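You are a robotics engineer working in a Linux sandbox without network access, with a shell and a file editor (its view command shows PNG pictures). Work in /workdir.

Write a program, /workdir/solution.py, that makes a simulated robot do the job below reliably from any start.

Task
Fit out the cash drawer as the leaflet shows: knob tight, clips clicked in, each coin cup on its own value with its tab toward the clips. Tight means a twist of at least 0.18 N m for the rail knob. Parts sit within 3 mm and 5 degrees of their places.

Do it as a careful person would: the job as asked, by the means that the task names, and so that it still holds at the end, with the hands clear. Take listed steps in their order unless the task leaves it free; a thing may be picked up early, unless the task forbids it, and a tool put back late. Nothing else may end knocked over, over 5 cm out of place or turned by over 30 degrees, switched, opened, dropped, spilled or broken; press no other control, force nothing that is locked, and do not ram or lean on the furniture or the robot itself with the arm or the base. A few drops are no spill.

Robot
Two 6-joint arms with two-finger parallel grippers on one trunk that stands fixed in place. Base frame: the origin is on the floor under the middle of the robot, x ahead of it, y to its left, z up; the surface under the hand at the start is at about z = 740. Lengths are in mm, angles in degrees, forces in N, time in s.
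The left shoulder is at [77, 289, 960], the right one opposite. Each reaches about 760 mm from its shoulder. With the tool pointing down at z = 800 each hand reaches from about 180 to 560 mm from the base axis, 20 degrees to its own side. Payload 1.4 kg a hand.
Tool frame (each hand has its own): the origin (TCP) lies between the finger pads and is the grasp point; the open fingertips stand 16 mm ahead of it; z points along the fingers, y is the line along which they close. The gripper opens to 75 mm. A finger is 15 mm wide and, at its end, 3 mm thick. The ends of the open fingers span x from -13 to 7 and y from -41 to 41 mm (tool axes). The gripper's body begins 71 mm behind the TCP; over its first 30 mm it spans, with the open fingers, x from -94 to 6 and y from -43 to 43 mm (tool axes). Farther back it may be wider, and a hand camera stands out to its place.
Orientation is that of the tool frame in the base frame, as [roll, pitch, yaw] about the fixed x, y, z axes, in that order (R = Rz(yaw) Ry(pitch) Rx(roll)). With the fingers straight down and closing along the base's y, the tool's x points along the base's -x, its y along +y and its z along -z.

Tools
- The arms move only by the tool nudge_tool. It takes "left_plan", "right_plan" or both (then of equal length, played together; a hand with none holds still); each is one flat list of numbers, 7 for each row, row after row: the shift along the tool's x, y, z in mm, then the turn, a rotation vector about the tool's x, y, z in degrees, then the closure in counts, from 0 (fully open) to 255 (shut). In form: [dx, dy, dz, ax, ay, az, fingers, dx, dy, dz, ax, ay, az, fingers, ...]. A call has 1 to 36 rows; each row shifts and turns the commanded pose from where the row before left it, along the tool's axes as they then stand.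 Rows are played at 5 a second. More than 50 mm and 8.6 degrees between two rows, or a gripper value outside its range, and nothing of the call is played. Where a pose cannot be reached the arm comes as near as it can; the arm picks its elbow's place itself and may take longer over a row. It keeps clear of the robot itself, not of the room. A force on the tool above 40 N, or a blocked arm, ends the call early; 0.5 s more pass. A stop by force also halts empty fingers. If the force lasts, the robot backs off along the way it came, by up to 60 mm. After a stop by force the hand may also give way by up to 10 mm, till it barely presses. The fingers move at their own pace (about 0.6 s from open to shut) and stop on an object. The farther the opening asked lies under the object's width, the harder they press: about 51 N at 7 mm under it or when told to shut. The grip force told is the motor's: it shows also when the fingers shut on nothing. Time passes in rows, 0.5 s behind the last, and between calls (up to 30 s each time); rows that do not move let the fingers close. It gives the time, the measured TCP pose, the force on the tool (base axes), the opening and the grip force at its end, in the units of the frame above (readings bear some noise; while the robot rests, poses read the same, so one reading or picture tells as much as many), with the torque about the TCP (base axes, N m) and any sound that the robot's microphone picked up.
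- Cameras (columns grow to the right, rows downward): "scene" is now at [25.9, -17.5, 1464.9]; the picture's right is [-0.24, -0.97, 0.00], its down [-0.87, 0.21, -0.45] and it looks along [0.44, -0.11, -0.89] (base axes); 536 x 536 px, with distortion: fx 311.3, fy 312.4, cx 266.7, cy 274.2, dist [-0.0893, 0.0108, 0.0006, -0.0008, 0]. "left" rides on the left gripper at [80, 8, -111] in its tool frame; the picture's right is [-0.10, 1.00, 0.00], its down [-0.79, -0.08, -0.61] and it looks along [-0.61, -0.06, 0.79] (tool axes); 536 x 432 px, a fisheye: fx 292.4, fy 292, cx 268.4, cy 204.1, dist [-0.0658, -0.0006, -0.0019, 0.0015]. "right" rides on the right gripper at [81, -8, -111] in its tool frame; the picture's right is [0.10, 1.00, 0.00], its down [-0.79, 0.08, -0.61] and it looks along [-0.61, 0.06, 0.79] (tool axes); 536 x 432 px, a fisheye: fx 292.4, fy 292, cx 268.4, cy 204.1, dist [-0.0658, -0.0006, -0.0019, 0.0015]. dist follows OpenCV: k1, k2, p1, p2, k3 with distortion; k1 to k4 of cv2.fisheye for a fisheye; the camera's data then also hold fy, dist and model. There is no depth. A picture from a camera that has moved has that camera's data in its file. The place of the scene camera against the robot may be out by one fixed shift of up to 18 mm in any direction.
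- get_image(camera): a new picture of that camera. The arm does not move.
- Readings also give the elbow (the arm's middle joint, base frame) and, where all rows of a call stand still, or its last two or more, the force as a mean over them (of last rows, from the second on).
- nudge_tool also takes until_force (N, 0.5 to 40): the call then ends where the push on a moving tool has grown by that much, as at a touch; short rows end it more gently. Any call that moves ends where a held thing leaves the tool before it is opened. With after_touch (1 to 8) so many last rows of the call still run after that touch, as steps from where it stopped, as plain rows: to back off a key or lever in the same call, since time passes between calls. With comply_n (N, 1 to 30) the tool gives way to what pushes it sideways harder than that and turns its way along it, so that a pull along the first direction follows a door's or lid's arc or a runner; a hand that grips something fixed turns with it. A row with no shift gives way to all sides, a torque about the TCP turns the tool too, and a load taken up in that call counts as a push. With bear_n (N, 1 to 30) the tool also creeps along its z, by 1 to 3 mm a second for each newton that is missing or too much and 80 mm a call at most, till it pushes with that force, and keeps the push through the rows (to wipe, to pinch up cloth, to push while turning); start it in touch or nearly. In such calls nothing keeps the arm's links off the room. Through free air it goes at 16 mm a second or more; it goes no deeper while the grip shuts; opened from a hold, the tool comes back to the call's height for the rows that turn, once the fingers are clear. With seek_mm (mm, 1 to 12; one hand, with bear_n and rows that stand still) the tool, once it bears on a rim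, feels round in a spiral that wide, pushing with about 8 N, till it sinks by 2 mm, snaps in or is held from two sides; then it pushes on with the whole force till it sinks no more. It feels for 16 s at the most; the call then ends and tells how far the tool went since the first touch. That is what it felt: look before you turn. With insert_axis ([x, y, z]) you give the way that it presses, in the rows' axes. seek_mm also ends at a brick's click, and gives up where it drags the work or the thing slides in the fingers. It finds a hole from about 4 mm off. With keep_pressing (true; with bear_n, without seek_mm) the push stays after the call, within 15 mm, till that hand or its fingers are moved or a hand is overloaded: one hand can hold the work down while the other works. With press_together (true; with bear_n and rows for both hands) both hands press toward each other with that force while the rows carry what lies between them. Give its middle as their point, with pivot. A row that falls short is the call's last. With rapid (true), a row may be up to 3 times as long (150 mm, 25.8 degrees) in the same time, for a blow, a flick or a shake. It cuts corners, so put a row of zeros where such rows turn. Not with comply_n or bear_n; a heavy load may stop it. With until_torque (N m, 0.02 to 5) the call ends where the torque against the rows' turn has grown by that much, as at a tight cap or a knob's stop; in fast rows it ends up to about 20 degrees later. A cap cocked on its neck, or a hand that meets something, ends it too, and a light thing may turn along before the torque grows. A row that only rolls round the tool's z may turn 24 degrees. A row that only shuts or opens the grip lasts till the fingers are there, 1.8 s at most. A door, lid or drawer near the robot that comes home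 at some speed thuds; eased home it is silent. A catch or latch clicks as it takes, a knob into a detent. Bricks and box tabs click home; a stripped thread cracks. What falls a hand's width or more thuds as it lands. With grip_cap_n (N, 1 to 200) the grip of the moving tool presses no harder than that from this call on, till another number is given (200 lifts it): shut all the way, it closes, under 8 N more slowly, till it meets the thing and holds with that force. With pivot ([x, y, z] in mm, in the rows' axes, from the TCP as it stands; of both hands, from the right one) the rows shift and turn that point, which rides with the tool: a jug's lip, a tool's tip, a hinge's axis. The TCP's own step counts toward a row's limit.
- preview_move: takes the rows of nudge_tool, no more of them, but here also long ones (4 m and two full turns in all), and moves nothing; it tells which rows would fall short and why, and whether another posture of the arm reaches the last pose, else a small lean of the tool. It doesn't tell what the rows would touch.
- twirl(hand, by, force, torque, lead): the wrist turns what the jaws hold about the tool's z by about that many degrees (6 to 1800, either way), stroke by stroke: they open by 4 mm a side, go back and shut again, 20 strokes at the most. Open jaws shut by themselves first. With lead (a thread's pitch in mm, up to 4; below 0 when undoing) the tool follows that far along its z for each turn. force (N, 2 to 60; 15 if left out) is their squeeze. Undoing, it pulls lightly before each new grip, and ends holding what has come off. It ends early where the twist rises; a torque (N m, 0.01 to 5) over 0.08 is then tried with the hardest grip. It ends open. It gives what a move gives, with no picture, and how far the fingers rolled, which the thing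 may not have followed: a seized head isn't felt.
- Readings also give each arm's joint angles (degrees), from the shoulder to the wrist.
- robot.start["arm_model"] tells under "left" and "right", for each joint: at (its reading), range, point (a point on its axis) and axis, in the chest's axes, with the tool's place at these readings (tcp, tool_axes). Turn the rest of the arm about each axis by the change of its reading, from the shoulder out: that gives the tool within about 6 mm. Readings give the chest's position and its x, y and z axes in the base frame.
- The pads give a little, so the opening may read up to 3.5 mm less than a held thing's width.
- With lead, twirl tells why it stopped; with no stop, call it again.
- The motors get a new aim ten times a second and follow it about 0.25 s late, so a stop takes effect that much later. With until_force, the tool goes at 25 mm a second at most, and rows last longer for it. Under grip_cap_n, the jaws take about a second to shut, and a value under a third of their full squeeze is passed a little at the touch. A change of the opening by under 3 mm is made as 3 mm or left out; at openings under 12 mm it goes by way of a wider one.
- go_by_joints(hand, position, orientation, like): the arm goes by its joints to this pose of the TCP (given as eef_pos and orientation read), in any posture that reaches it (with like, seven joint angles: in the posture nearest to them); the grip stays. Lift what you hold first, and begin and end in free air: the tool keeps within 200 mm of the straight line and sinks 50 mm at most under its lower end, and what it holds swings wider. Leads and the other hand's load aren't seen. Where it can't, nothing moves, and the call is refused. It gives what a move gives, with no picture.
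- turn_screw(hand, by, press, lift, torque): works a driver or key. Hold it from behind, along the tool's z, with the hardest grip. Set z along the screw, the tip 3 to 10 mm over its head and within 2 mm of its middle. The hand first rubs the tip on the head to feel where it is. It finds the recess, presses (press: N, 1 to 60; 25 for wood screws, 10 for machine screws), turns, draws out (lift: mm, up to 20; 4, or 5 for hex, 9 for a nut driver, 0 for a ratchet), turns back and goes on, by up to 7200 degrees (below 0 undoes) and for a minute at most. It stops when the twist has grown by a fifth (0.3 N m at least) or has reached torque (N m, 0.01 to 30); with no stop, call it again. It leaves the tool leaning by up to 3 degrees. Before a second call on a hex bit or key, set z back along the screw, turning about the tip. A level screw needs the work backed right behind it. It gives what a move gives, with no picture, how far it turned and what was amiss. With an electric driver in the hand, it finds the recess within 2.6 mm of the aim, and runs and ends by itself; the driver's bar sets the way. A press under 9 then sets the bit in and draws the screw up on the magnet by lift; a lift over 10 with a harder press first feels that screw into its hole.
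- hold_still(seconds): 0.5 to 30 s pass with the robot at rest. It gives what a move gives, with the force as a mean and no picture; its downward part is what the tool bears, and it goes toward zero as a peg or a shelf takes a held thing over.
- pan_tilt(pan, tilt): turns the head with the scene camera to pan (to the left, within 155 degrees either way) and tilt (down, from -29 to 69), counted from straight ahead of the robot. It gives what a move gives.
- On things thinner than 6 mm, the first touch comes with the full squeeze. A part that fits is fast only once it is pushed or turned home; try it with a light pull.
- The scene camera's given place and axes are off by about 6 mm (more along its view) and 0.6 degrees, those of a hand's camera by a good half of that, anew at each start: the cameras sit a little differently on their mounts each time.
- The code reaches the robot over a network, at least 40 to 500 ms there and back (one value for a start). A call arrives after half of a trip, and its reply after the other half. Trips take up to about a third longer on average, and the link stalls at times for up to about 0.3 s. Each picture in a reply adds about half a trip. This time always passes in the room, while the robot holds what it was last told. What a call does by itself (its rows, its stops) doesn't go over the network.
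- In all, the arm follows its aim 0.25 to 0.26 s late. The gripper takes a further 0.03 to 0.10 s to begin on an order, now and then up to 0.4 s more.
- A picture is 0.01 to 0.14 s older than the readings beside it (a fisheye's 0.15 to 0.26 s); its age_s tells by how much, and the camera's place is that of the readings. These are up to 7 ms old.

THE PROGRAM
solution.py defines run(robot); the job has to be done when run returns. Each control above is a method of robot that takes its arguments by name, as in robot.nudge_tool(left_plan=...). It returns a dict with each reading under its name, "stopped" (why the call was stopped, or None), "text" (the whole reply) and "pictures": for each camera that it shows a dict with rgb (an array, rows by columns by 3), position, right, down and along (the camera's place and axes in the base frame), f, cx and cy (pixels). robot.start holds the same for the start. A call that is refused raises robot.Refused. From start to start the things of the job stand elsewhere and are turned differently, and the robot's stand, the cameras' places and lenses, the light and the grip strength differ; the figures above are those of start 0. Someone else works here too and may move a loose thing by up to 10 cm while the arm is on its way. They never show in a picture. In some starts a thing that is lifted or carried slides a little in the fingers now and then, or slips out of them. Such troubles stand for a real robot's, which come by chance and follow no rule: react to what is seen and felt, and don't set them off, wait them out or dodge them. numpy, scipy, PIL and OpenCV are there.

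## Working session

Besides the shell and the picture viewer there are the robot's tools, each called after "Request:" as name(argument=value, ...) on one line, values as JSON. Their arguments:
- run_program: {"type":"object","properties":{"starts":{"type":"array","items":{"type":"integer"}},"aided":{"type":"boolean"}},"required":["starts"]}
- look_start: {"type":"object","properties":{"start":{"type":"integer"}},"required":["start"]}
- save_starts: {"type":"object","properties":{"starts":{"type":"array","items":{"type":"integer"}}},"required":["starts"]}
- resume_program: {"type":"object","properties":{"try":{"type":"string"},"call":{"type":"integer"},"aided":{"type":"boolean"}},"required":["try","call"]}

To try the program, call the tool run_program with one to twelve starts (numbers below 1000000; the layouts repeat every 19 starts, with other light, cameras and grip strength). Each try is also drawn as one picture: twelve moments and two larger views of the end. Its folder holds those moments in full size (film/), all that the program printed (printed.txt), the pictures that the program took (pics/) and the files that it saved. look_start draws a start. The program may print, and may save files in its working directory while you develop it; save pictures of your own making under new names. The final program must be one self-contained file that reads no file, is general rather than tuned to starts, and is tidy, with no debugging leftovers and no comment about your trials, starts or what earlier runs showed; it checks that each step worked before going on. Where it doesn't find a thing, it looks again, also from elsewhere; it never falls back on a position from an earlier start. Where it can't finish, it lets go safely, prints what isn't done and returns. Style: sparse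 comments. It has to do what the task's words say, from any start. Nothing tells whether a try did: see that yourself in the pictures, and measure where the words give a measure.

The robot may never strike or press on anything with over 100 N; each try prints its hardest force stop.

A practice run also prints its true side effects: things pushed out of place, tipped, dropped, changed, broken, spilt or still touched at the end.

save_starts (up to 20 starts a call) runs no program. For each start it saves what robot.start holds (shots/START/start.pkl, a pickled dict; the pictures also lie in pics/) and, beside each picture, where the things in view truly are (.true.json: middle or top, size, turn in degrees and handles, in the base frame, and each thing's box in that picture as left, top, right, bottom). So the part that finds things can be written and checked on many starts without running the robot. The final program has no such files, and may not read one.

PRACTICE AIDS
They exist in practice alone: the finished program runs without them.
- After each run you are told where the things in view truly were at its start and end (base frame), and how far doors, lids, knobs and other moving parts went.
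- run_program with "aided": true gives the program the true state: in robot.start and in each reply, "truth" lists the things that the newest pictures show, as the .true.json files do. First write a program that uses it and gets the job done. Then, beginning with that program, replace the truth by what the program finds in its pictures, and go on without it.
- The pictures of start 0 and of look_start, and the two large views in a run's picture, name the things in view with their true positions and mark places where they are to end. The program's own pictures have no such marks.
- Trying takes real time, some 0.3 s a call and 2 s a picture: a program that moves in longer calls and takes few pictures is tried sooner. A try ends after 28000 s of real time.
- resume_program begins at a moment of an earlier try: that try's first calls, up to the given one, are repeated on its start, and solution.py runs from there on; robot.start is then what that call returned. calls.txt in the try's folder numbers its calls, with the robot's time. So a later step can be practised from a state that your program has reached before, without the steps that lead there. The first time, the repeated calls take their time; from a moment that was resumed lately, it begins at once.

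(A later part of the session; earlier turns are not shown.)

View /workdir/v/a.png

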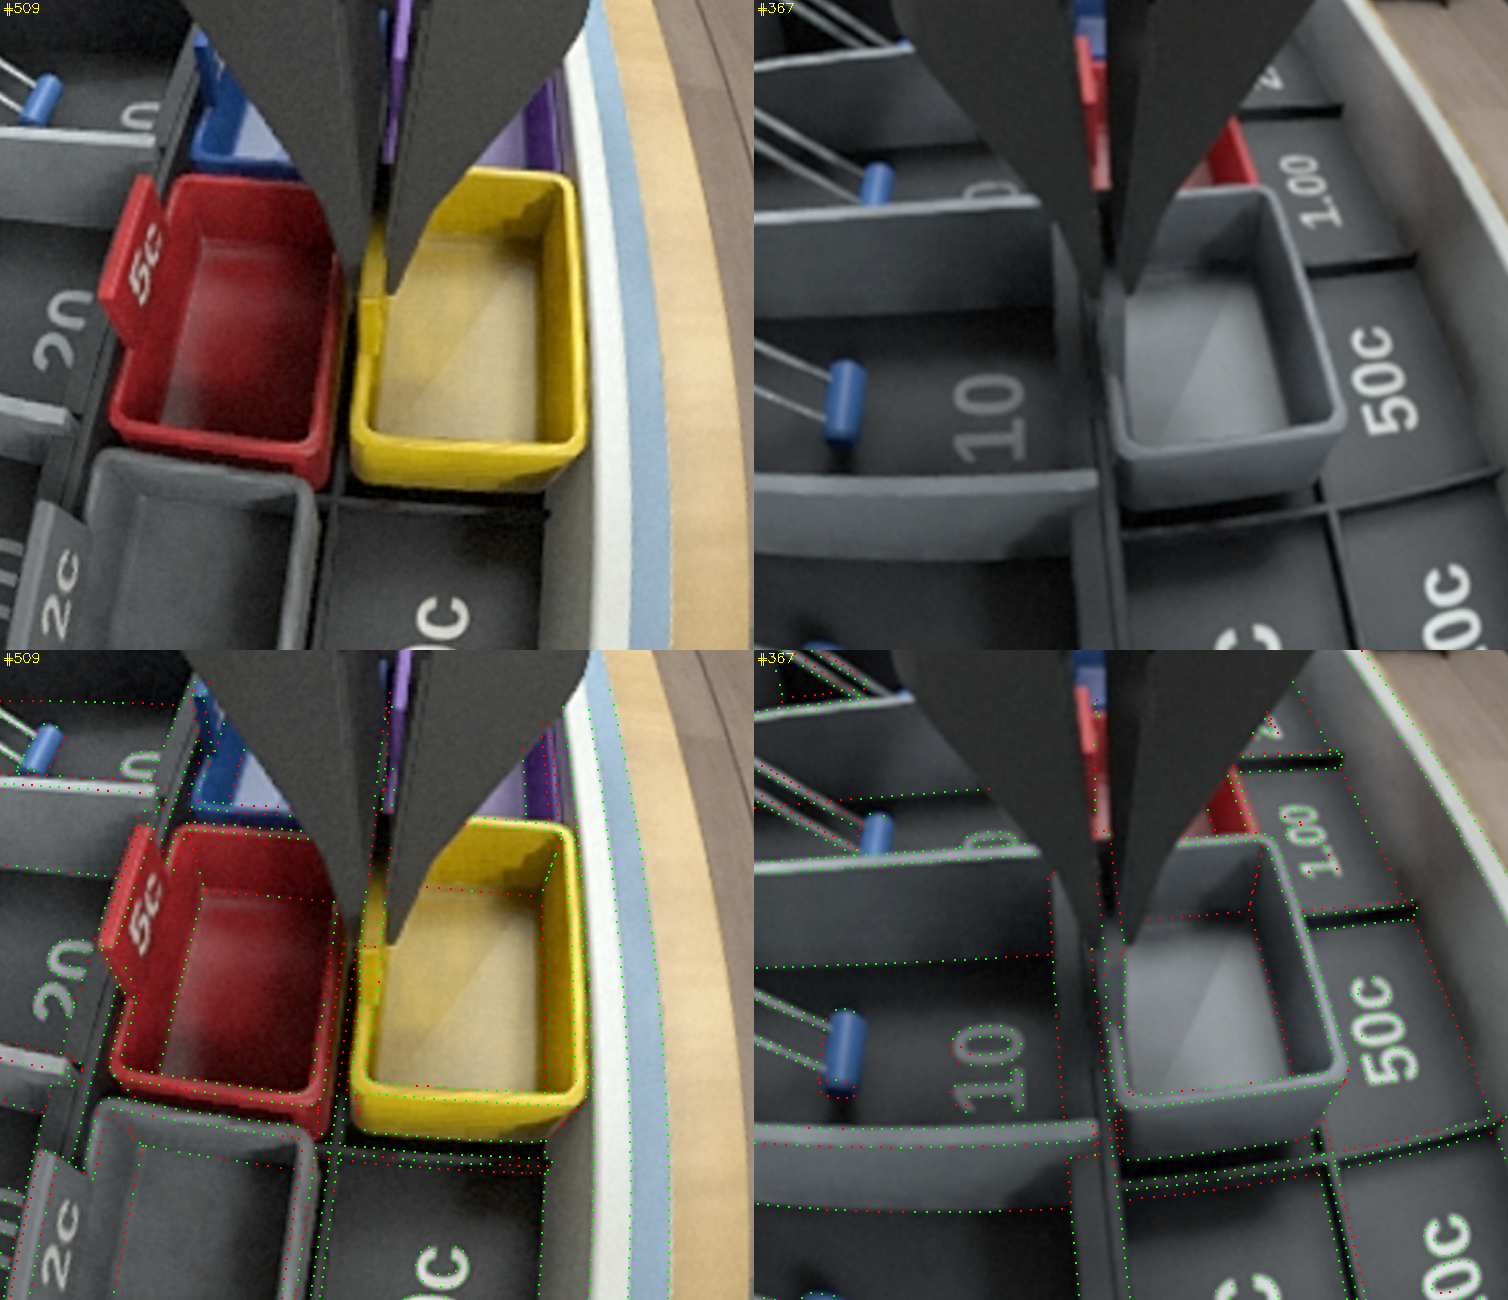

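```bash
cd /workdir && wc dev/*.py && cat mk.sh && cat dev/k0.py dev/k1.py dev/v0.py dev/k2.py
```

```text
    54    241   2234 dev/a0.py
   211   1223  10440 dev/a1.py
    26     77   1273 dev/base0.py
   247   1490  12539 dev/c1.py
    82    365   3153 dev/dbg.py
    14     41   1147 dev/e1.py
    26     50   1593 dev/e2.py
    31     80   1295 dev/e3.py
    35     97   1770 dev/e4.py
    55    282   2685 dev/e5.py
    23     89    874 dev/e6.py
    21    104    792 dev/e7.py
     8     20    173 dev/e8.py
    12     36    325 dev/e9.py
   318   2594  18215 dev/g0.py
    26    341   1608 dev/glyph.py
   122    586   3777 dev/k0.py
    66    410   2948 dev/k1.py
    71    443   3369 dev/k2.py
   131    897   5826 dev/m0.py
    48    299   2314 dev/m1.py
    17     72    607 dev/main.py
   355   2535  19116 dev/p0.py
   231   1353  10332 dev/s1.py
   156    892   6720 dev/s2.py
   140    712   5768 dev/s3.py
   342   2397  19229 dev/v0.py
  2868  17726 140122 total
#!/bin/bash
cd /workdir/dev; cat k0.py k1.py v0.py k2.py glyph.py m0.py m1.py p0.py g0.py a1.py c1.py $(ls s?.py 2>/dev/null) dbg.py "$@" > ../solution.py; cd ..; python -m py_compile solution.py
import functools
import math
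import time
import numpy as np
import cv2
from scipy.optimize import linprog, nnls
from scipy.spatial.transform import Rotation

X, Y, Z = np.eye(3)
DOWN = np.diag([-1.0, 1.0, -1.0])


def rot(v):
    return cv2.Rodrigues(np.radians(np.asarray(v, float)))[0]


def rotvec(R):
    return Rotation.from_matrix(R).as_rotvec(degrees=True)


def rx(a):
    c, s = math.cos(math.radians(a)), math.sin(math.radians(a))
    return np.array([[1, 0, 0], [0, c, -s], [0, s, c]])


def ry(a):
    c, s = math.cos(math.radians(a)), math.sin(math.radians(a))
    return np.array([[c, 0, s], [0, 1, 0], [-s, 0, c]])


def rz(a):
    c, s = math.cos(math.radians(a)), math.sin(math.radians(a))
    return np.array([[c, -s, 0], [s, c, 0], [0, 0, 1]])


def pose(p=(0, 0, 0), R=None):
    T = np.eye(4)
    T[:3, 3] = p
    if R is not None:
        T[:3, :3] = R
    return T


def inv(T):
    return pose(-T[:3, :3].T @ T[:3, 3], T[:3, :3].T)


def apply(T, P):
    return np.asarray(P, float) @ T[:3, :3].T + T[:3, 3]


def shifted(T, d):
    T = T.copy()
    T[..., :3, 3] += d
    return T


def unit(v):
    return np.asarray(v, float) / np.linalg.norm(v)


def wrap(a):
    return (a + 180.0) % 360.0 - 180.0


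def heading(v):
    return math.degrees(math.atan2(v[1], v[0]))


def gap_between(A, B):
    c = (np.trace(A[:3, :3].T @ B[:3, :3]) - 1) / 2
    return float(np.linalg.norm(A[:3, 3] - B[:3, 3])), math.degrees(math.acos(max(-1, min(1, c))))


def blend(A, B, t):
    return pose(A[:3, 3] + t * (B[:3, 3] - A[:3, 3]), A[:3, :3] @ rot(t * rotvec(A[:3, :3].T @ B[:3, :3])))


def hand_down(yaw=0.0, pitch=0.0, roll=0.0):
    """Fingers down; the camera looks toward yaw, and pitch swings the fingertips that way."""
    return rz(yaw) @ ry(-pitch) @ rx(roll) @ DOWN


UPPER, FORE, FORE_RISE, WRIST = 264.0, 245.0, 60.0, 74.0
TCP_FROM_WRIST = np.array([44.0, 0.0, 166.3])
LOW = np.array([-140.0, -88, 2, -88, -88, -118])
HIGH = np.array([140.0, 118, 175, 88, 88, 118])


def forward(side, q):
    """q: base yaw, shoulder, elbow, wrist pitch, wrist yaw, roll, alike for both arms."""
    R0 = rz(q[0])
    p = np.array([60.0, 300.0 * side, 960.0]) + R0 @ (20 * X + ry(q[1]) @ (UPPER * Z))
    p = p + R0 @ ry(q[1] + q[2] - 90) @ np.array([FORE, 0, FORE_RISE])
    R = R0 @ ry(q[1] + q[2] + q[3] - 180)
    p = p - R @ (WRIST * Z)
    R = R @ rx(q[4]) @ rz(q[5]) @ DOWN
    return pose(p + R @ TCP_FROM_WRIST, R)


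def inverse(side, T):
    """Joint angles for one tool pose or an array of them; NaN where the arm is too short."""
    R = T[..., :3, :3]
    w = T[..., :3, 3] - R @ TCP_FROM_WRIST - (60.0, 300.0 * side, 960.0)
    yaw = np.arctan2(w[..., 1], w[..., 0])
    c, s = np.cos(yaw)[..., None], np.sin(yaw)[..., None]
    ahead, across = c * R[..., 0, :] + s * R[..., 1, :], c * R[..., 1, :] - s * R[..., 0, :]
    lean = np.arctan2(-ahead[..., 2], -R[..., 2, 2])
    sway, roll = np.arcsin(np.clip(across[..., 2], -1, 1)), np.arctan2(-across[..., 0], across[..., 1])
    r, h = np.hypot(w[..., 0], w[..., 1]) - 20 + WRIST * np.sin(lean), w[..., 2] + WRIST * np.cos(lean)
    fore = math.hypot(FORE, FORE_RISE)
    c = (r * r + h * h - UPPER ** 2 - fore ** 2) / (2 * UPPER * fore)
    bend = np.arccos(np.where(np.abs(c) < 1, c, np.nan))
    shoulder = np.arctan2(r, h) - np.arctan2(fore * np.sin(bend), UPPER + fore * np.cos(bend))
    elbow = bend + math.atan2(FORE_RISE, FORE)
    return wrap(np.degrees(np.stack([yaw, shoulder, elbow, lean + np.pi - shoulder - elbow, sway, roll], -1)))


def slack(q):
    """Degrees left to the nearest joint limit or to the stretched elbow; below 0 is out of reach."""
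    least = np.minimum(np.minimum(q - LOW, HIGH - q).min(-1), (q[..., 2] - 23) / 2)
    return np.where(np.isnan(least), -99.0, least)


class View:
    """A picture with its lens and the pose of its camera (x right, y down, z ahead)."""

    def __init__(self, data):
        self.rgb = np.ascontiguousarray(data["rgb"], dtype=np.uint8)
        self.height, self.width = self.rgb.shape[:2]
        self.f = np.array([data["f"], data.get("fy", data["f"])], float)
        self.centre = np.array([data["cx"], data["cy"]], float)
        self.dist = list(data.get("dist", [])) + [0.0] * 5
        self.fisheye = data.get("model") == "fisheye"
        u, _, vt = np.linalg.svd(np.array([data["right"], data["down"], data["along"]], float).T)
        self.T = pose(data["position"], u @ vt)
        self.smooth = self.rgb.astype(np.float32)
        self.gradients = {}

    def slopes(self, blur):
        if blur not in self.gradients:
            soft = cv2.GaussianBlur(self.smooth, (0, 0), blur)
            self.gradients[blur] = [cv2.Sobel(soft, -1, dx, 1 - dx, scale=1 / 8) for dx in (1, 0)]
        return self.gradients[blur]

    def pixels(self, C):
        """Pixels of points given in the camera's frame."""
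        k = self.dist
        if self.fisheye:
            r = np.hypot(C[..., 0], C[..., 1]) + 1e-9
            a = np.arctan2(r, C[..., 2])
            s = np.minimum(a, 1.4) ** 2
            m = C[..., :2] * (a * (1 + s * (k[0] + s * (k[1] + s * (k[2] + s * k[3])))) / r)[..., None]
        else:
            z = np.maximum(C[..., 2], 1.0)
            x, y = C[..., 0] / z, C[..., 1] / z
            s = np.minimum(x * x + y * y, 2.5)
            g = 1 + s * (k[0] + s * (k[1] + s * k[4]))
            m = np.stack([x * g + 2 * k[2] * x * y + k[3] * (s + 2 * x * x),
                          y * g + k[2] * (s + 2 * y * y) + 2 * k[3] * x * y], -1)
        return m * self.f + self.centre

    def project(self, P):
        return self.pixels(apply(inv(self.T), P))

    def rays(self, uv):
        """Directions in the base frame of the rays through these pixels."""
        m = (np.asarray(uv, float) - self.centre) / self.f
        guess = m.copy()
        for _ in range(12):
            if self.fisheye:
                a = np.linalg.norm(guess, axis=-1, keepdims=True) + 1e-9
                C = np.concatenate([guess / a * np.sin(a), np.cos(a)], -1)
            else:
                C = np.concatenate([guess, np.ones_like(guess[..., :1])], -1)
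            guess = guess + m - (self.pixels(C) - self.centre) / self.f
        return (C / np.linalg.norm(C, axis=-1, keepdims=True)) @ self.T[:3, :3].T

    def at_height(self, uv, z):
        d = self.rays(uv)
        return self.T[:3, 3] + d * ((z - self.T[2, 3]) / np.minimum(d[..., 2:], -1e-3))

    def inside(self, uv, margin=3):
        ok = (uv[..., 0] > margin) & (uv[..., 0] < self.width - 1 - margin)
        ok &= (uv[..., 1] > margin) & (uv[..., 1] < self.height - 1 - margin)
        if self.fisheye:
            ok &= np.linalg.norm(uv - self.centre, axis=-1) < 268 - margin
        return ok


PAINTS = {
    "room": (110, 100, 90), "table": (205, 175, 120), "mat": (122, 142, 163), "wood": (165, 130, 78),
    "drawer": (62, 62, 66), "hole": (22, 24, 28), "front": (195, 195, 190), "print": (205, 205, 200),
    "divider": (160, 163, 170), "steel": (135, 135, 135), "clip": (62, 112, 195), "knob": (190, 38, 42),
    "hand": (62, 62, 62), "paper": (215, 210, 205),
    "white": (215, 215, 215), "grey": (125, 127, 132), "red": (175, 32, 40), "blue": (40, 75, 160),
    "orange": (205, 105, 35), "green": (30, 115, 50), "yellow": (205, 180, 35), "purple": (100, 55, 165),
}
PAINT = {name: i for i, name in enumerate(PAINTS)}
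COLOURS = np.array(list(PAINTS.values()), float)
CREASE, ROUND, PRINTED, UNSEEN = range(4)


class Model:
    """Convex solids and printed outlines, with the edges that a picture of them shows."""

    def __init__(self):
        self.solids, self.lines = [], []

    def loft(self, lower, upper, paint, edges=True):
        a, b = np.array(lower, float), np.array(upper, float)
        a2, b2 = np.roll(a, -1, 0), np.roll(b, -1, 0)
        middle = (a.mean(0) + b.mean(0)) / 2
        normals = np.vstack([np.cross(b2 - a, b - a2), np.cross(a, a2).sum(0), np.cross(b, b2).sum(0)])
        points = np.vstack([(a + a2 + b + b2) / 4, a.mean(0), b.mean(0)])
        normals /= np.linalg.norm(normals, axis=1, keepdims=True)
        normals *= np.sign(((points - middle) * normals).sum(1))[:, None]
        self.solids.append((np.c_[normals, (normals * points).sum(1)], np.vstack([a, b]), PAINT[paint]))
        if edges:
            for i in range(len(a)):
                for p, q, other in ((a[i], a2[i], -2), (b[i], b2[i], -1), (a[i], b[i], (i - 1) % len(a))):
                    kind = ROUND if normals[i] @ normals[other] > 0.7 else CREASE
                    self.lines.append([*p, *q, *normals[i], *normals[other], kind, 0])
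        return self

    def prism(self, corners, z0, z1, paint, edges=True):
        return self.loft([(x, y, z0) for x, y in corners], [(x, y, z1) for x, y in corners], paint, edges)

    def box(self, x0, x1, y0, y1, z0, z1, paint, edges=True):
        return self.prism([(x0, y0), (x1, y0), (x1, y1), (x0, y1)], z0, z1, paint, edges)

    def rod(self, a, b, radius, paint, sides=12):
        axis = unit(np.subtract(b, a))
        u = unit(np.cross(axis, X if abs(axis[0]) < 0.8 else Y))
        t = np.arange(sides)[:, None] * 2 * np.pi / sides
        ring = (np.cos(t) * u + np.sin(t) * np.cross(axis, u)) * (1 + 3.3 / sides ** 2)
        return self.loft(a + radius * ring, b + radius * ring, paint)

    def outline(self, points, normal, paint):
        """A patch of paint on a face; its corners run anticlockwise, seen from outside."""
        points = np.array(points, float)
        for p, q in zip(points, np.roll(points, -1, 0)):
            self.lines.append([*p, *q, *normal, *np.cross(normal, unit(q - p)), PRINTED, PAINT[paint]])
        return self

    def done(self, step=3.0):
        self.planes = [s[0].astype(np.float32) for s in self.solids]
        self.paints = np.array([s[2] for s in self.solids])
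        self.lo = np.array([s[1].min(0) for s in self.solids])
        self.hi = np.array([s[1].max(0) for s in self.solids])
        self.corners = np.vstack([s[1] for s in self.solids])
        self.middle = (self.lo.min(0) + self.hi.max(0)) / 2
        self.radius = np.linalg.norm(self.corners - self.middle, axis=1).max()
        self.lines = L = np.array(self.lines, float).reshape(-1, 14)
        counts = np.maximum(1, np.ceil(np.linalg.norm(L[:, 3:6] - L[:, :3], axis=1) / 12)).astype(int)
        self.piece = np.repeat(np.arange(len(L)), counts)
        self.span = 1.0 / counts[self.piece]
        self.begin = (np.arange(len(self.piece)) - np.repeat(np.cumsum(counts) - counts, counts)) * self.span
        counts = np.ceil(np.linalg.norm(L[:, 3:6] - L[:, :3], axis=1) / step).astype(int) * (L[:, 12] != PRINTED)
        along = self.along(np.repeat(np.arange(len(L)), counts), np.concatenate([np.arange(n) / max(n, 1) for n in counts]))
        points = np.vstack([self.corners, along])
        self.points = points[np.unique(np.round(points / (0.5 * step)), axis=0, return_index=True)[1]]
        self.faces, self.firsts = np.vstack(self.planes), np.cumsum([0] + [len(p) for p in self.planes[:-1]])
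        self.bounds = self.lo.min(0), self.hi.max(0)
        return self

    def distance(self, P, upto):
        """About the least distance of the points from the solids, at most upto."""
        P = P[((P > self.bounds[0] - upto) & (P < self.bounds[1] + upto)).all(1)].astype(np.float32)
        if not len(P):
            return upto
        return min(upto, float(np.maximum.reduceat(self.faces[:, :3] @ P.T - self.faces[:, 3:], self.firsts).min()))

    def along(self, line, t):
        return self.lines[line, :3] + t[:, None] * (self.lines[line, 3:6] - self.lines[line, :3])

    def cast(self, origin, rays):
        """Distance, paint and normal of the first surface that each ray meets."""
        depth, paint, normal = np.full(len(rays), np.inf), np.zeros(len(rays), int), np.zeros((len(rays), 3))
        to_middle = self.middle - origin
        near = np.flatnonzero(to_middle @ to_middle - np.maximum(rays @ to_middle, 0) ** 2 < self.radius ** 2)
        if not len(near):
            return depth, paint, normal
        d = rays[near].astype(np.float32)
        step = 1 / np.where(np.abs(d) < 1e-7, 1e-7, d)
        enter, leave = np.float32(0), np.float32(np.inf)
        for k in range(3):
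            t0 = np.outer((self.lo[:, k] - origin[k]).astype(np.float32), step[:, k])
            t1 = np.outer((self.hi[:, k] - origin[k]).astype(np.float32), step[:, k])
            enter, leave = np.maximum(enter, np.minimum(t0, t1)), np.minimum(leave, np.maximum(t0, t1))
        met = enter <= leave
        for s in np.flatnonzero(met.any(1)):
            i = np.flatnonzero(met[s])
            planes = self.planes[s]
            rate = d[i] @ planes[:, :3].T
            t = (planes[:, 3] - planes[:, :3] @ origin) / np.where(np.abs(rate) < 1e-7, 1e-7, rate)
            entries = np.where(rate <= -1e-7, t, -np.inf)
            face, first = entries.argmax(1), entries.max(1)
            hit = (first <= np.where(rate > -1e-7, t, np.inf).min(1)) & (first > 0) & (first < depth[near[i]])
            j = near[i[hit]]
            depth[j], paint[j], normal[j] = first[hit], self.paints[s], planes[face[hit], :3]
        return depth, paint, normal


def cast(bodies, origin, rays):
    """bodies: (model, pose) pairs."""
    depth, paint, normal = np.full(len(rays), 1e6), np.zeros(len(rays), int), np.zeros((len(rays), 3))
    for model, T in bodies:
        d, p, n = model.cast(apply(inv(T), origin), rays @ T[:3, :3])
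        nearer = d < depth
        depth[nearer], paint[nearer], normal[nearer] = d[nearer], p[nearer], n[nearer] @ T[:3, :3].T
    return depth, paint, normal


def clearance(bodies, others, upto=8.0):
    """About the least distance between two sets of bodies, at most upto; below 0 they overlap."""
    for model, T in bodies:
        middle = apply(T, model.middle)
        for other, U in others:
            local = (middle - U[:3, 3]) @ U[:3, :3]
< truncated lines 352-362 >
    """Sample points on the edges of some bodies that a view shows, with the change of colour expected there."""

    def __init__(self, view, bodies, others, spacing=6.0, margin=4.0, most=900):
        eye, parts = view.T[:3, 3], []
        for index, (model, T) in enumerate(bodies):
            local = apply(inv(T), eye)
            L = model.lines[model.piece]
            sight = model.along(model.piece, model.begin + model.span / 2) - local
            far = np.linalg.norm(sight, axis=1)
            front1, front2 = (sight * L[:, 6:9]).sum(1) < 0, (sight * L[:, 9:12]).sum(1) < 0
            kind = L[:, 12]
            seen = np.where(kind == CREASE, front1 | front2, np.where(kind == ROUND, front1 != front2, front1))
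            seen &= (kind != PRINTED) | ((sight * L[:, 6:9]).sum(1) < -0.25 * far)
            length = np.linalg.norm(np.cross(L[:, 3:6] - L[:, :3], sight), axis=1) * model.span / far ** 2 * view.f[0]
            counts = (np.minimum(length, 80) / spacing + (np.arange(len(L)) * 0.618) % 1).astype(int) * seen
            k = np.repeat(np.arange(len(L)), counts)
            t = (np.arange(len(k)) - np.repeat(np.cumsum(counts) - counts, counts) + 0.5) / counts[k]
            line, t = model.piece[k], model.begin[k] + t * model.span[k]
            along = L[k, 3:6] - L[k, :3]
            reach = np.minimum(length[k] / model.span[k] / 3, spacing / 3)
            parts.append(np.c_[apply(T, model.along(line, t)), along @ T[:3, :3].T, L[k, 9:12] @ T[:3, :3].T,
                               L[k, 12:14], reach, line, t, np.full(len(k), index)])
        S = np.vstack(parts)
        S = S[view.inside(view.project(S[:, :3]), 5) & ((S[:, :3] - eye) @ view.T[:3, 2] > 10)]
        if len(S) > 3 * most:
            S = S[np.linspace(0, len(S) - 1, 3 * most).astype(int)]
        P, n = S[:, :3], len(S)
        far = np.linalg.norm(P - eye, axis=1)
        sight = (P - eye) / far[:, None]
        across = np.cross(sight, S[:, 3:6])
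        across /= np.linalg.norm(across, axis=1, keepdims=True) + 1e-9
        printed = S[:, 9] == PRINTED
        across[printed & ((across * S[:, 6:9]).sum(1) < 0)] *= -1

        def probe(among, offsets):
            rays = np.vstack([sight + across * np.reshape(o, (-1, 1)) for o in offsets])
            found = cast(among, eye, rays / np.linalg.norm(rays, axis=1, keepdims=True))
            return [f.reshape(len(offsets), n, *f.shape[1:]) for f in found]

        depth, paint, normal = probe(list(bodies) + list(others), (-0.12 / far, 0.12 / far))
        keep = (depth.min(0) > far - 1.5) & (depth.min(0) < far + 1.5)
        if others and margin:
            beside, its_paint, _ = probe(others, (-margin / view.f[0], margin / view.f[0]))
            keep &= (beside > far - np.where(its_paint == PAINT["hand"], 3, 15)).all(0)
        paint[1, printed] = S[printed, 10]
        alike, level = paint[0] == paint[1], (normal[0] * normal[1]).sum(1) > 0.75
        keep &= ~(alike & level & (np.abs(depth[0] - depth[1]) < 4))
        colour = COLOURS[paint] * (0.72 + 0.28 * normal[..., 2:])
        change = colour[1] - colour[0]
        size = np.linalg.norm(change, axis=1)
        vague = np.isin(paint, (PAINT["room"], PAINT["steel"])).any(0)
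        signed = ~vague & np.where(alike, np.abs(normal[0, :, 2] - normal[1, :, 2]) > 0.6, size > 55)
        weight = np.where(alike, np.where(level, 0.3, 0.6), np.where(signed, 1.0, 0.6))
        keep = np.flatnonzero(keep)
        if len(keep) > most:
            keep = keep[np.linspace(0, len(keep) - 1, most).astype(int)]
        self.view, self.P, self.count = view, P[keep], len(keep)
        self.uv = view.project(self.P)
        tangent = view.project(self.P + 0.01 * S[keep, 3:6]) - self.uv
        self.tangent = tangent / (np.linalg.norm(tangent, axis=1, keepdims=True) + 1e-12)
        self.normal = self.tangent[:, ::-1] * (1, -1)
        self.normal *= np.sign(((view.project(self.P + across[keep]) - self.uv) * self.normal).sum(1))[:, None]
        self.change = (change / (size[:, None] + 1e-9))[keep]
        self.signed, self.weight, self.reach = signed[keep], weight[keep], S[keep, 11]
        self.paint, self.line, self.t, self.body = paint[:, keep], S[keep, 12].astype(int), S[keep, 13], S[keep, 14]
        self.half = np.where(alike, 2.5, 5.0)[keep]

    def strength(self, slope, pick=slice(None)):
        """slope: change of colour across each edge, samples by trials by 3. Gives a response from 0 to 1."""
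        toward = np.einsum("nsc,nc->ns", slope, self.change[pick].astype(np.float32))
        size = np.sqrt(np.einsum("nsc,nsc->ns", slope, slope))
        return np.where(self.signed[pick, None], np.maximum(toward * 1.3 - 0.3 * size, 0), size * 0.8)

    def find(self, reach):
        """Offsets and strengths of up to three edges in the picture on each sample's normal."""
        s = np.arange(-reach - 2.5, reach + 2.6, 0.5)
        line = self.uv[:, None] + self.normal[:, None] * s[None, :, None]
        profile = 0
        for k in (-1, -0.33, 0.33, 1):
            at = (line + (self.tangent * self.reach[:, None] * k)[:, None]).astype(np.float32)
            profile = profile + cv2.remap(self.view.smooth, at, None, cv2.INTER_LINEAR, borderMode=cv2.BORDER_REPLICATE)
        x = np.arange(-4, 5) * 0.5
        kernel = x * np.exp(-x * x / (2 * 0.7 ** 2))
        r = self.strength(cv2.filter2D(profile, -1, (kernel / (kernel @ x) / 4)[None].astype(np.float32)))[:, 4:-4]
        left, mid, right = r[:, :-2], r[:, 1:-1], r[:, 2:]
        offset = s[5:-5] + 0.25 * (left - right) / np.minimum(left - 2 * mid + right, -1e-6)
        mid = np.where((mid > left) & (mid >= right), np.maximum(mid - 1.0, 0), 0)
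        best = np.argsort(-mid, 1)[:, :3]
        mid = np.take_along_axis(mid, best, 1)
        return np.take_along_axis(offset, best, 1), mid ** 2 / (mid ** 2 + self.half[:, None] ** 2)

    def motion(self, pivot):
        """Pixel shift of each sample for a shift (mm) and a turn (degrees) of the bodies about the pivot."""
        J = np.stack([self.view.project(self.P + 0.1 * e) - self.uv for e in np.eye(3)], -1) / 0.1
        return np.concatenate([J, np.cross((self.P - pivot)[:, None], J) * (math.pi / 180)], -1)


def twist(x, pivot):
    R = rot(x[3:])
    return pose(pivot - R @ pivot + x[:3], R)


def spread(shift, turn):
    """Root of the covariance for independent shifts and turns."""
    return np.diag(np.r_[np.broadcast_to(shift, 3), np.broadcast_to(turn, 3)].astype(float))


class Fit:
    """Moves bodies as one till their edges lie on those of the views. scenes: (view, other bodies) pairs."""

    def __init__(self, scenes, bodies, pivot, root, search=True, starts=3, spacing=6.0, margin=4.0):
        self.scenes, self.bodies, self.pivot, self.root = scenes, bodies, np.array(pivot, float), root
        self.spacing, self.margin = spacing, margin
        zero = np.zeros(root.shape[1])
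        trials = self.search(zero, starts) if search else [zero]
        if len(trials) > 1:
            trials = [self.refine(z, (5,), 500) for z in trials]
            trials = [max(trials, key=lambda t: t[1] - 0.002 * t[0] @ t[0])[0]]
        self.z, self.support = self.refine(trials[0], (4, 2.5), 900)
        self.move = twist(root @ self.z, self.pivot)
        self.T = self.move @ bodies[0][1]

    def edges(self, z, most):
        M = twist(self.root @ z, self.pivot)
        bodies = [(model, M @ T) for model, T in self.bodies]
        found = [Edges(view, bodies, others, self.spacing, self.margin, most) for view, others in self.scenes]
        return [e for e in found if e.count], self.pivot + self.root[:3] @ z

    def search(self, z, starts):
        edges, pivot = self.edges(z, 260)
        if not edges:
            return [z]
        motions = [(e.motion(pivot) @ self.root).astype(np.float32) for e in edges]
        J = np.concatenate([np.einsum("nij,ni->nj", m, e.normal) for m, e in zip(motions, edges)])
        _, gain, axes = np.linalg.svd(J / math.sqrt(len(J)), full_matrices=False)
        if gain[0] < 1.0:
            return [z]
        step = 2.0
        while np.prod(2 * np.floor(2.6 * gain / step + 0.3) + 1) > 9000:
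            step *= 1.1
        ticks = [np.arange(-int(2.6 * g / step + 0.3), int(2.6 * g / step + 0.3) + 1) * step / max(g, 1e-6) for g in gain]
        grid = np.stack(np.meshgrid(*ticks), -1).reshape(-1, len(gain))
        grid = grid[(grid ** 2).sum(1) < 11]

        def score(trials, blur):
            total = 0
            for e, m in zip(edges, motions):
                at = (e.uv[:, None] + (m @ (trials @ axes).T).transpose(0, 2, 1)).astype(np.float32)
                gx, gy = (cv2.remap(g, at, None, cv2.INTER_NEAREST) for g in e.view.slopes(blur))
                n = e.normal.astype(np.float32)[:, None, None]
                r = e.strength(gx * n[..., 0] + gy * n[..., 1]) * (blur / 1.2)
                total = total + e.weight @ (r / (r + 2 * e.half[:, None]))
            return total / sum(e.weight.sum() for e in edges) - 0.002 * (trials ** 2).sum(1)

        def distinct(trials, scores, apart, count):
            chosen = []
            for i in np.argsort(-scores)[:400]:
                if len(chosen) < count and all(np.linalg.norm((trials[i] - c) * gain) > apart for c in chosen):
                    chosen.append(trials[i])
            return np.array(chosen)

        best = distinct(grid, score(grid, min(4, max(1, round(step * 0.6)))), 1.5 * step, 4 * starts)
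        random = np.random.default_rng(0)
        for size in (0.6 * step, 0.3 * step):
            trials = best[:, None] + random.normal(size=(len(best), 80, len(gain))) * np.minimum(size / (gain + 1e-6), 0.8)
            trials[:, 0] = best
            scores = score(trials.reshape(-1, len(gain)), min(3, max(1, round(size)))).reshape(len(best), -1)
            best, scores = trials[np.arange(len(best)), scores.argmax(1)], scores.max(1)
        good = scores > scores.max() - 0.06
        return list(distinct(best[good], scores[good], 1.2, starts) @ axes)

    def refine(self, z, reaches, most):
        support, self.seen, self.used = 0.0, 0, []
        self.information = np.eye(len(z))
        for reach in reaches:
            edges, pivot = self.edges(z, most)
            if sum(e.count for e in edges) < 6:
                break
            J = np.concatenate([np.einsum("nij,ni->nj", e.motion(pivot), e.normal) for e in edges]) @ self.root
            offset, strength = (np.concatenate(a) for a in zip(*(e.find(reach) for e in edges)))
            weight = np.concatenate([e.weight for e in edges])
            dz = np.zeros(len(z))
            for width in np.geomspace(reach / 2, 0.8, 7):
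                miss = offset - (J @ dz)[:, None]
                like = strength * np.exp(-miss ** 2 / (2 * width ** 2))
                pick = like.argmax(1)[:, None]
                w = like.max(1) * weight
                JW = J.T * w / max(1.0, width) ** 2
                self.information = JW @ J + np.eye(len(z))
                dz = np.linalg.solve(self.information, JW @ np.take_along_axis(offset, pick, 1)[:, 0] - z)
            z = z + dz
            support, self.seen, self.used, self.liked = w.sum() / weight.sum(), len(w), edges, like.max(1)
        return z, support

    def tempered(self, count):
        """The result and its information if the samples are worth only so many independent ones."""
        share, one = min(1.0, count / max(self.seen, 1)), np.eye(len(self.z))
        information = one + share * (self.information - one)
        return np.linalg.solve(information, share * self.information @ self.z), information


class Posture:
    """Kalman filter for where a hand truly is in the station's frame, given its joint readings.

    State: joint offsets (6), sag of the pitch joints (3), shift and turn of the arm's foot (6),
    of the tool (6), and a rest that holds only near the present pose (6)."""

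    SPREAD = np.repeat((0.9, 3.0, 0.3, 11.0, 0.8, 1.2, 0.3, 0.7, 0.15), 3)

    def __init__(self, side, station):
        self.side, self.frame, self.foot = side, inv(station), np.array([60.0, 300.0 * side, 960.0])
        self.state, self.cov, self.last = np.zeros(27), np.diag(self.SPREAD ** 2), None
        self.state[6:9], self.state[13] = (0.3, 0.5, 1.0), -1.0
        self.settle()

    def settle(self):
        self.base, self.tool = self.frame @ twist(self.state[9:15], self.foot), twist(self.state[15:21], np.zeros(3))
        self.from_base, self.from_tool = inv(self.base), inv(self.tool)
        self.rest_turn = rot(self.state[24:27])

    def bend(self, q, T):
        a, b, c = np.radians((q[..., 0], q[..., 1], q[..., 1] + q[..., 2] - 90))
        weight = T[..., :2, 3] - 110 * T[..., :2, 2] - self.foot[:2]
        lever = weight[..., 0] * np.cos(a) + weight[..., 1] * np.sin(a) - 20
        forearm = lever - UPPER * np.sin(b)
        hand = forearm - FORE * np.cos(c) - FORE_RISE * np.sin(c)
        bend = self.state[:6] + 0 * q
        bend[..., 1:4] += self.state[6:9] * np.stack([lever, forearm, hand], -1) / 300
        return bend

    def true(self, q):
        T = self.base @ forward(self.side, q + self.bend(q, forward(self.side, q))) @ self.tool
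        return pose(T[:3, 3] + self.state[21:24], self.rest_turn @ T[:3, :3])

    def joints(self, W):
        """Joint readings at which the hand is truly at W, one pose or an array of them."""
        W = shifted(W, -self.state[21:24])
        W[..., :3, :3] = self.rest_turn.T @ W[..., :3, :3]
        T = self.from_base @ W @ self.from_tool
        q = inverse(self.side, T)
        return q - self.bend(q, T)

    def foresee(self, q):
        """The hand's pose at q, its change with the state, and the root of its covariance."""
        if self.last is not None:
            keep = math.exp(-np.abs(q - self.last).sum() / 60)
            self.state[21:] *= keep
            self.cov[21:] *= keep
            self.cov[:, 21:] *= keep
            self.cov[21:, 21:] += np.diag(self.SPREAD[21:] ** 2 * (1.05 - keep ** 2))
        self.last, state, H = q, self.state, []
        for step in np.vstack([np.eye(27) * 0.01, np.zeros(27)]):
            self.state = state + step
            self.settle()
            H.append(self.true(q))
        W = H.pop()
        self.H = np.array([np.r_[T[:3, 3] - W[:3, 3], rotvec(T[:3, :3] @ W[:3, :3].T)] for T in H]).T / 0.01
        self.root = np.linalg.cholesky(self.H @ self.cov @ self.H.T)
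        return W

    def learn(self, z, information):
        """z: the hand's error in units of the root; information: its inverse covariance, the prior's included."""
        gain = self.cov @ self.H.T @ np.linalg.inv(self.root).T
        self.state = self.state + gain @ z
        self.cov = self.cov - gain @ (np.eye(6) - np.linalg.inv(information)) @ gain.T
        self.settle()

    def doubt(self, shift, turn):
        """Allows for a station that may have slid."""
        self.cov[9:15, 9:15] += np.diag((shift, shift, 0.2, 0.02, 0.02, turn)) ** 2
```

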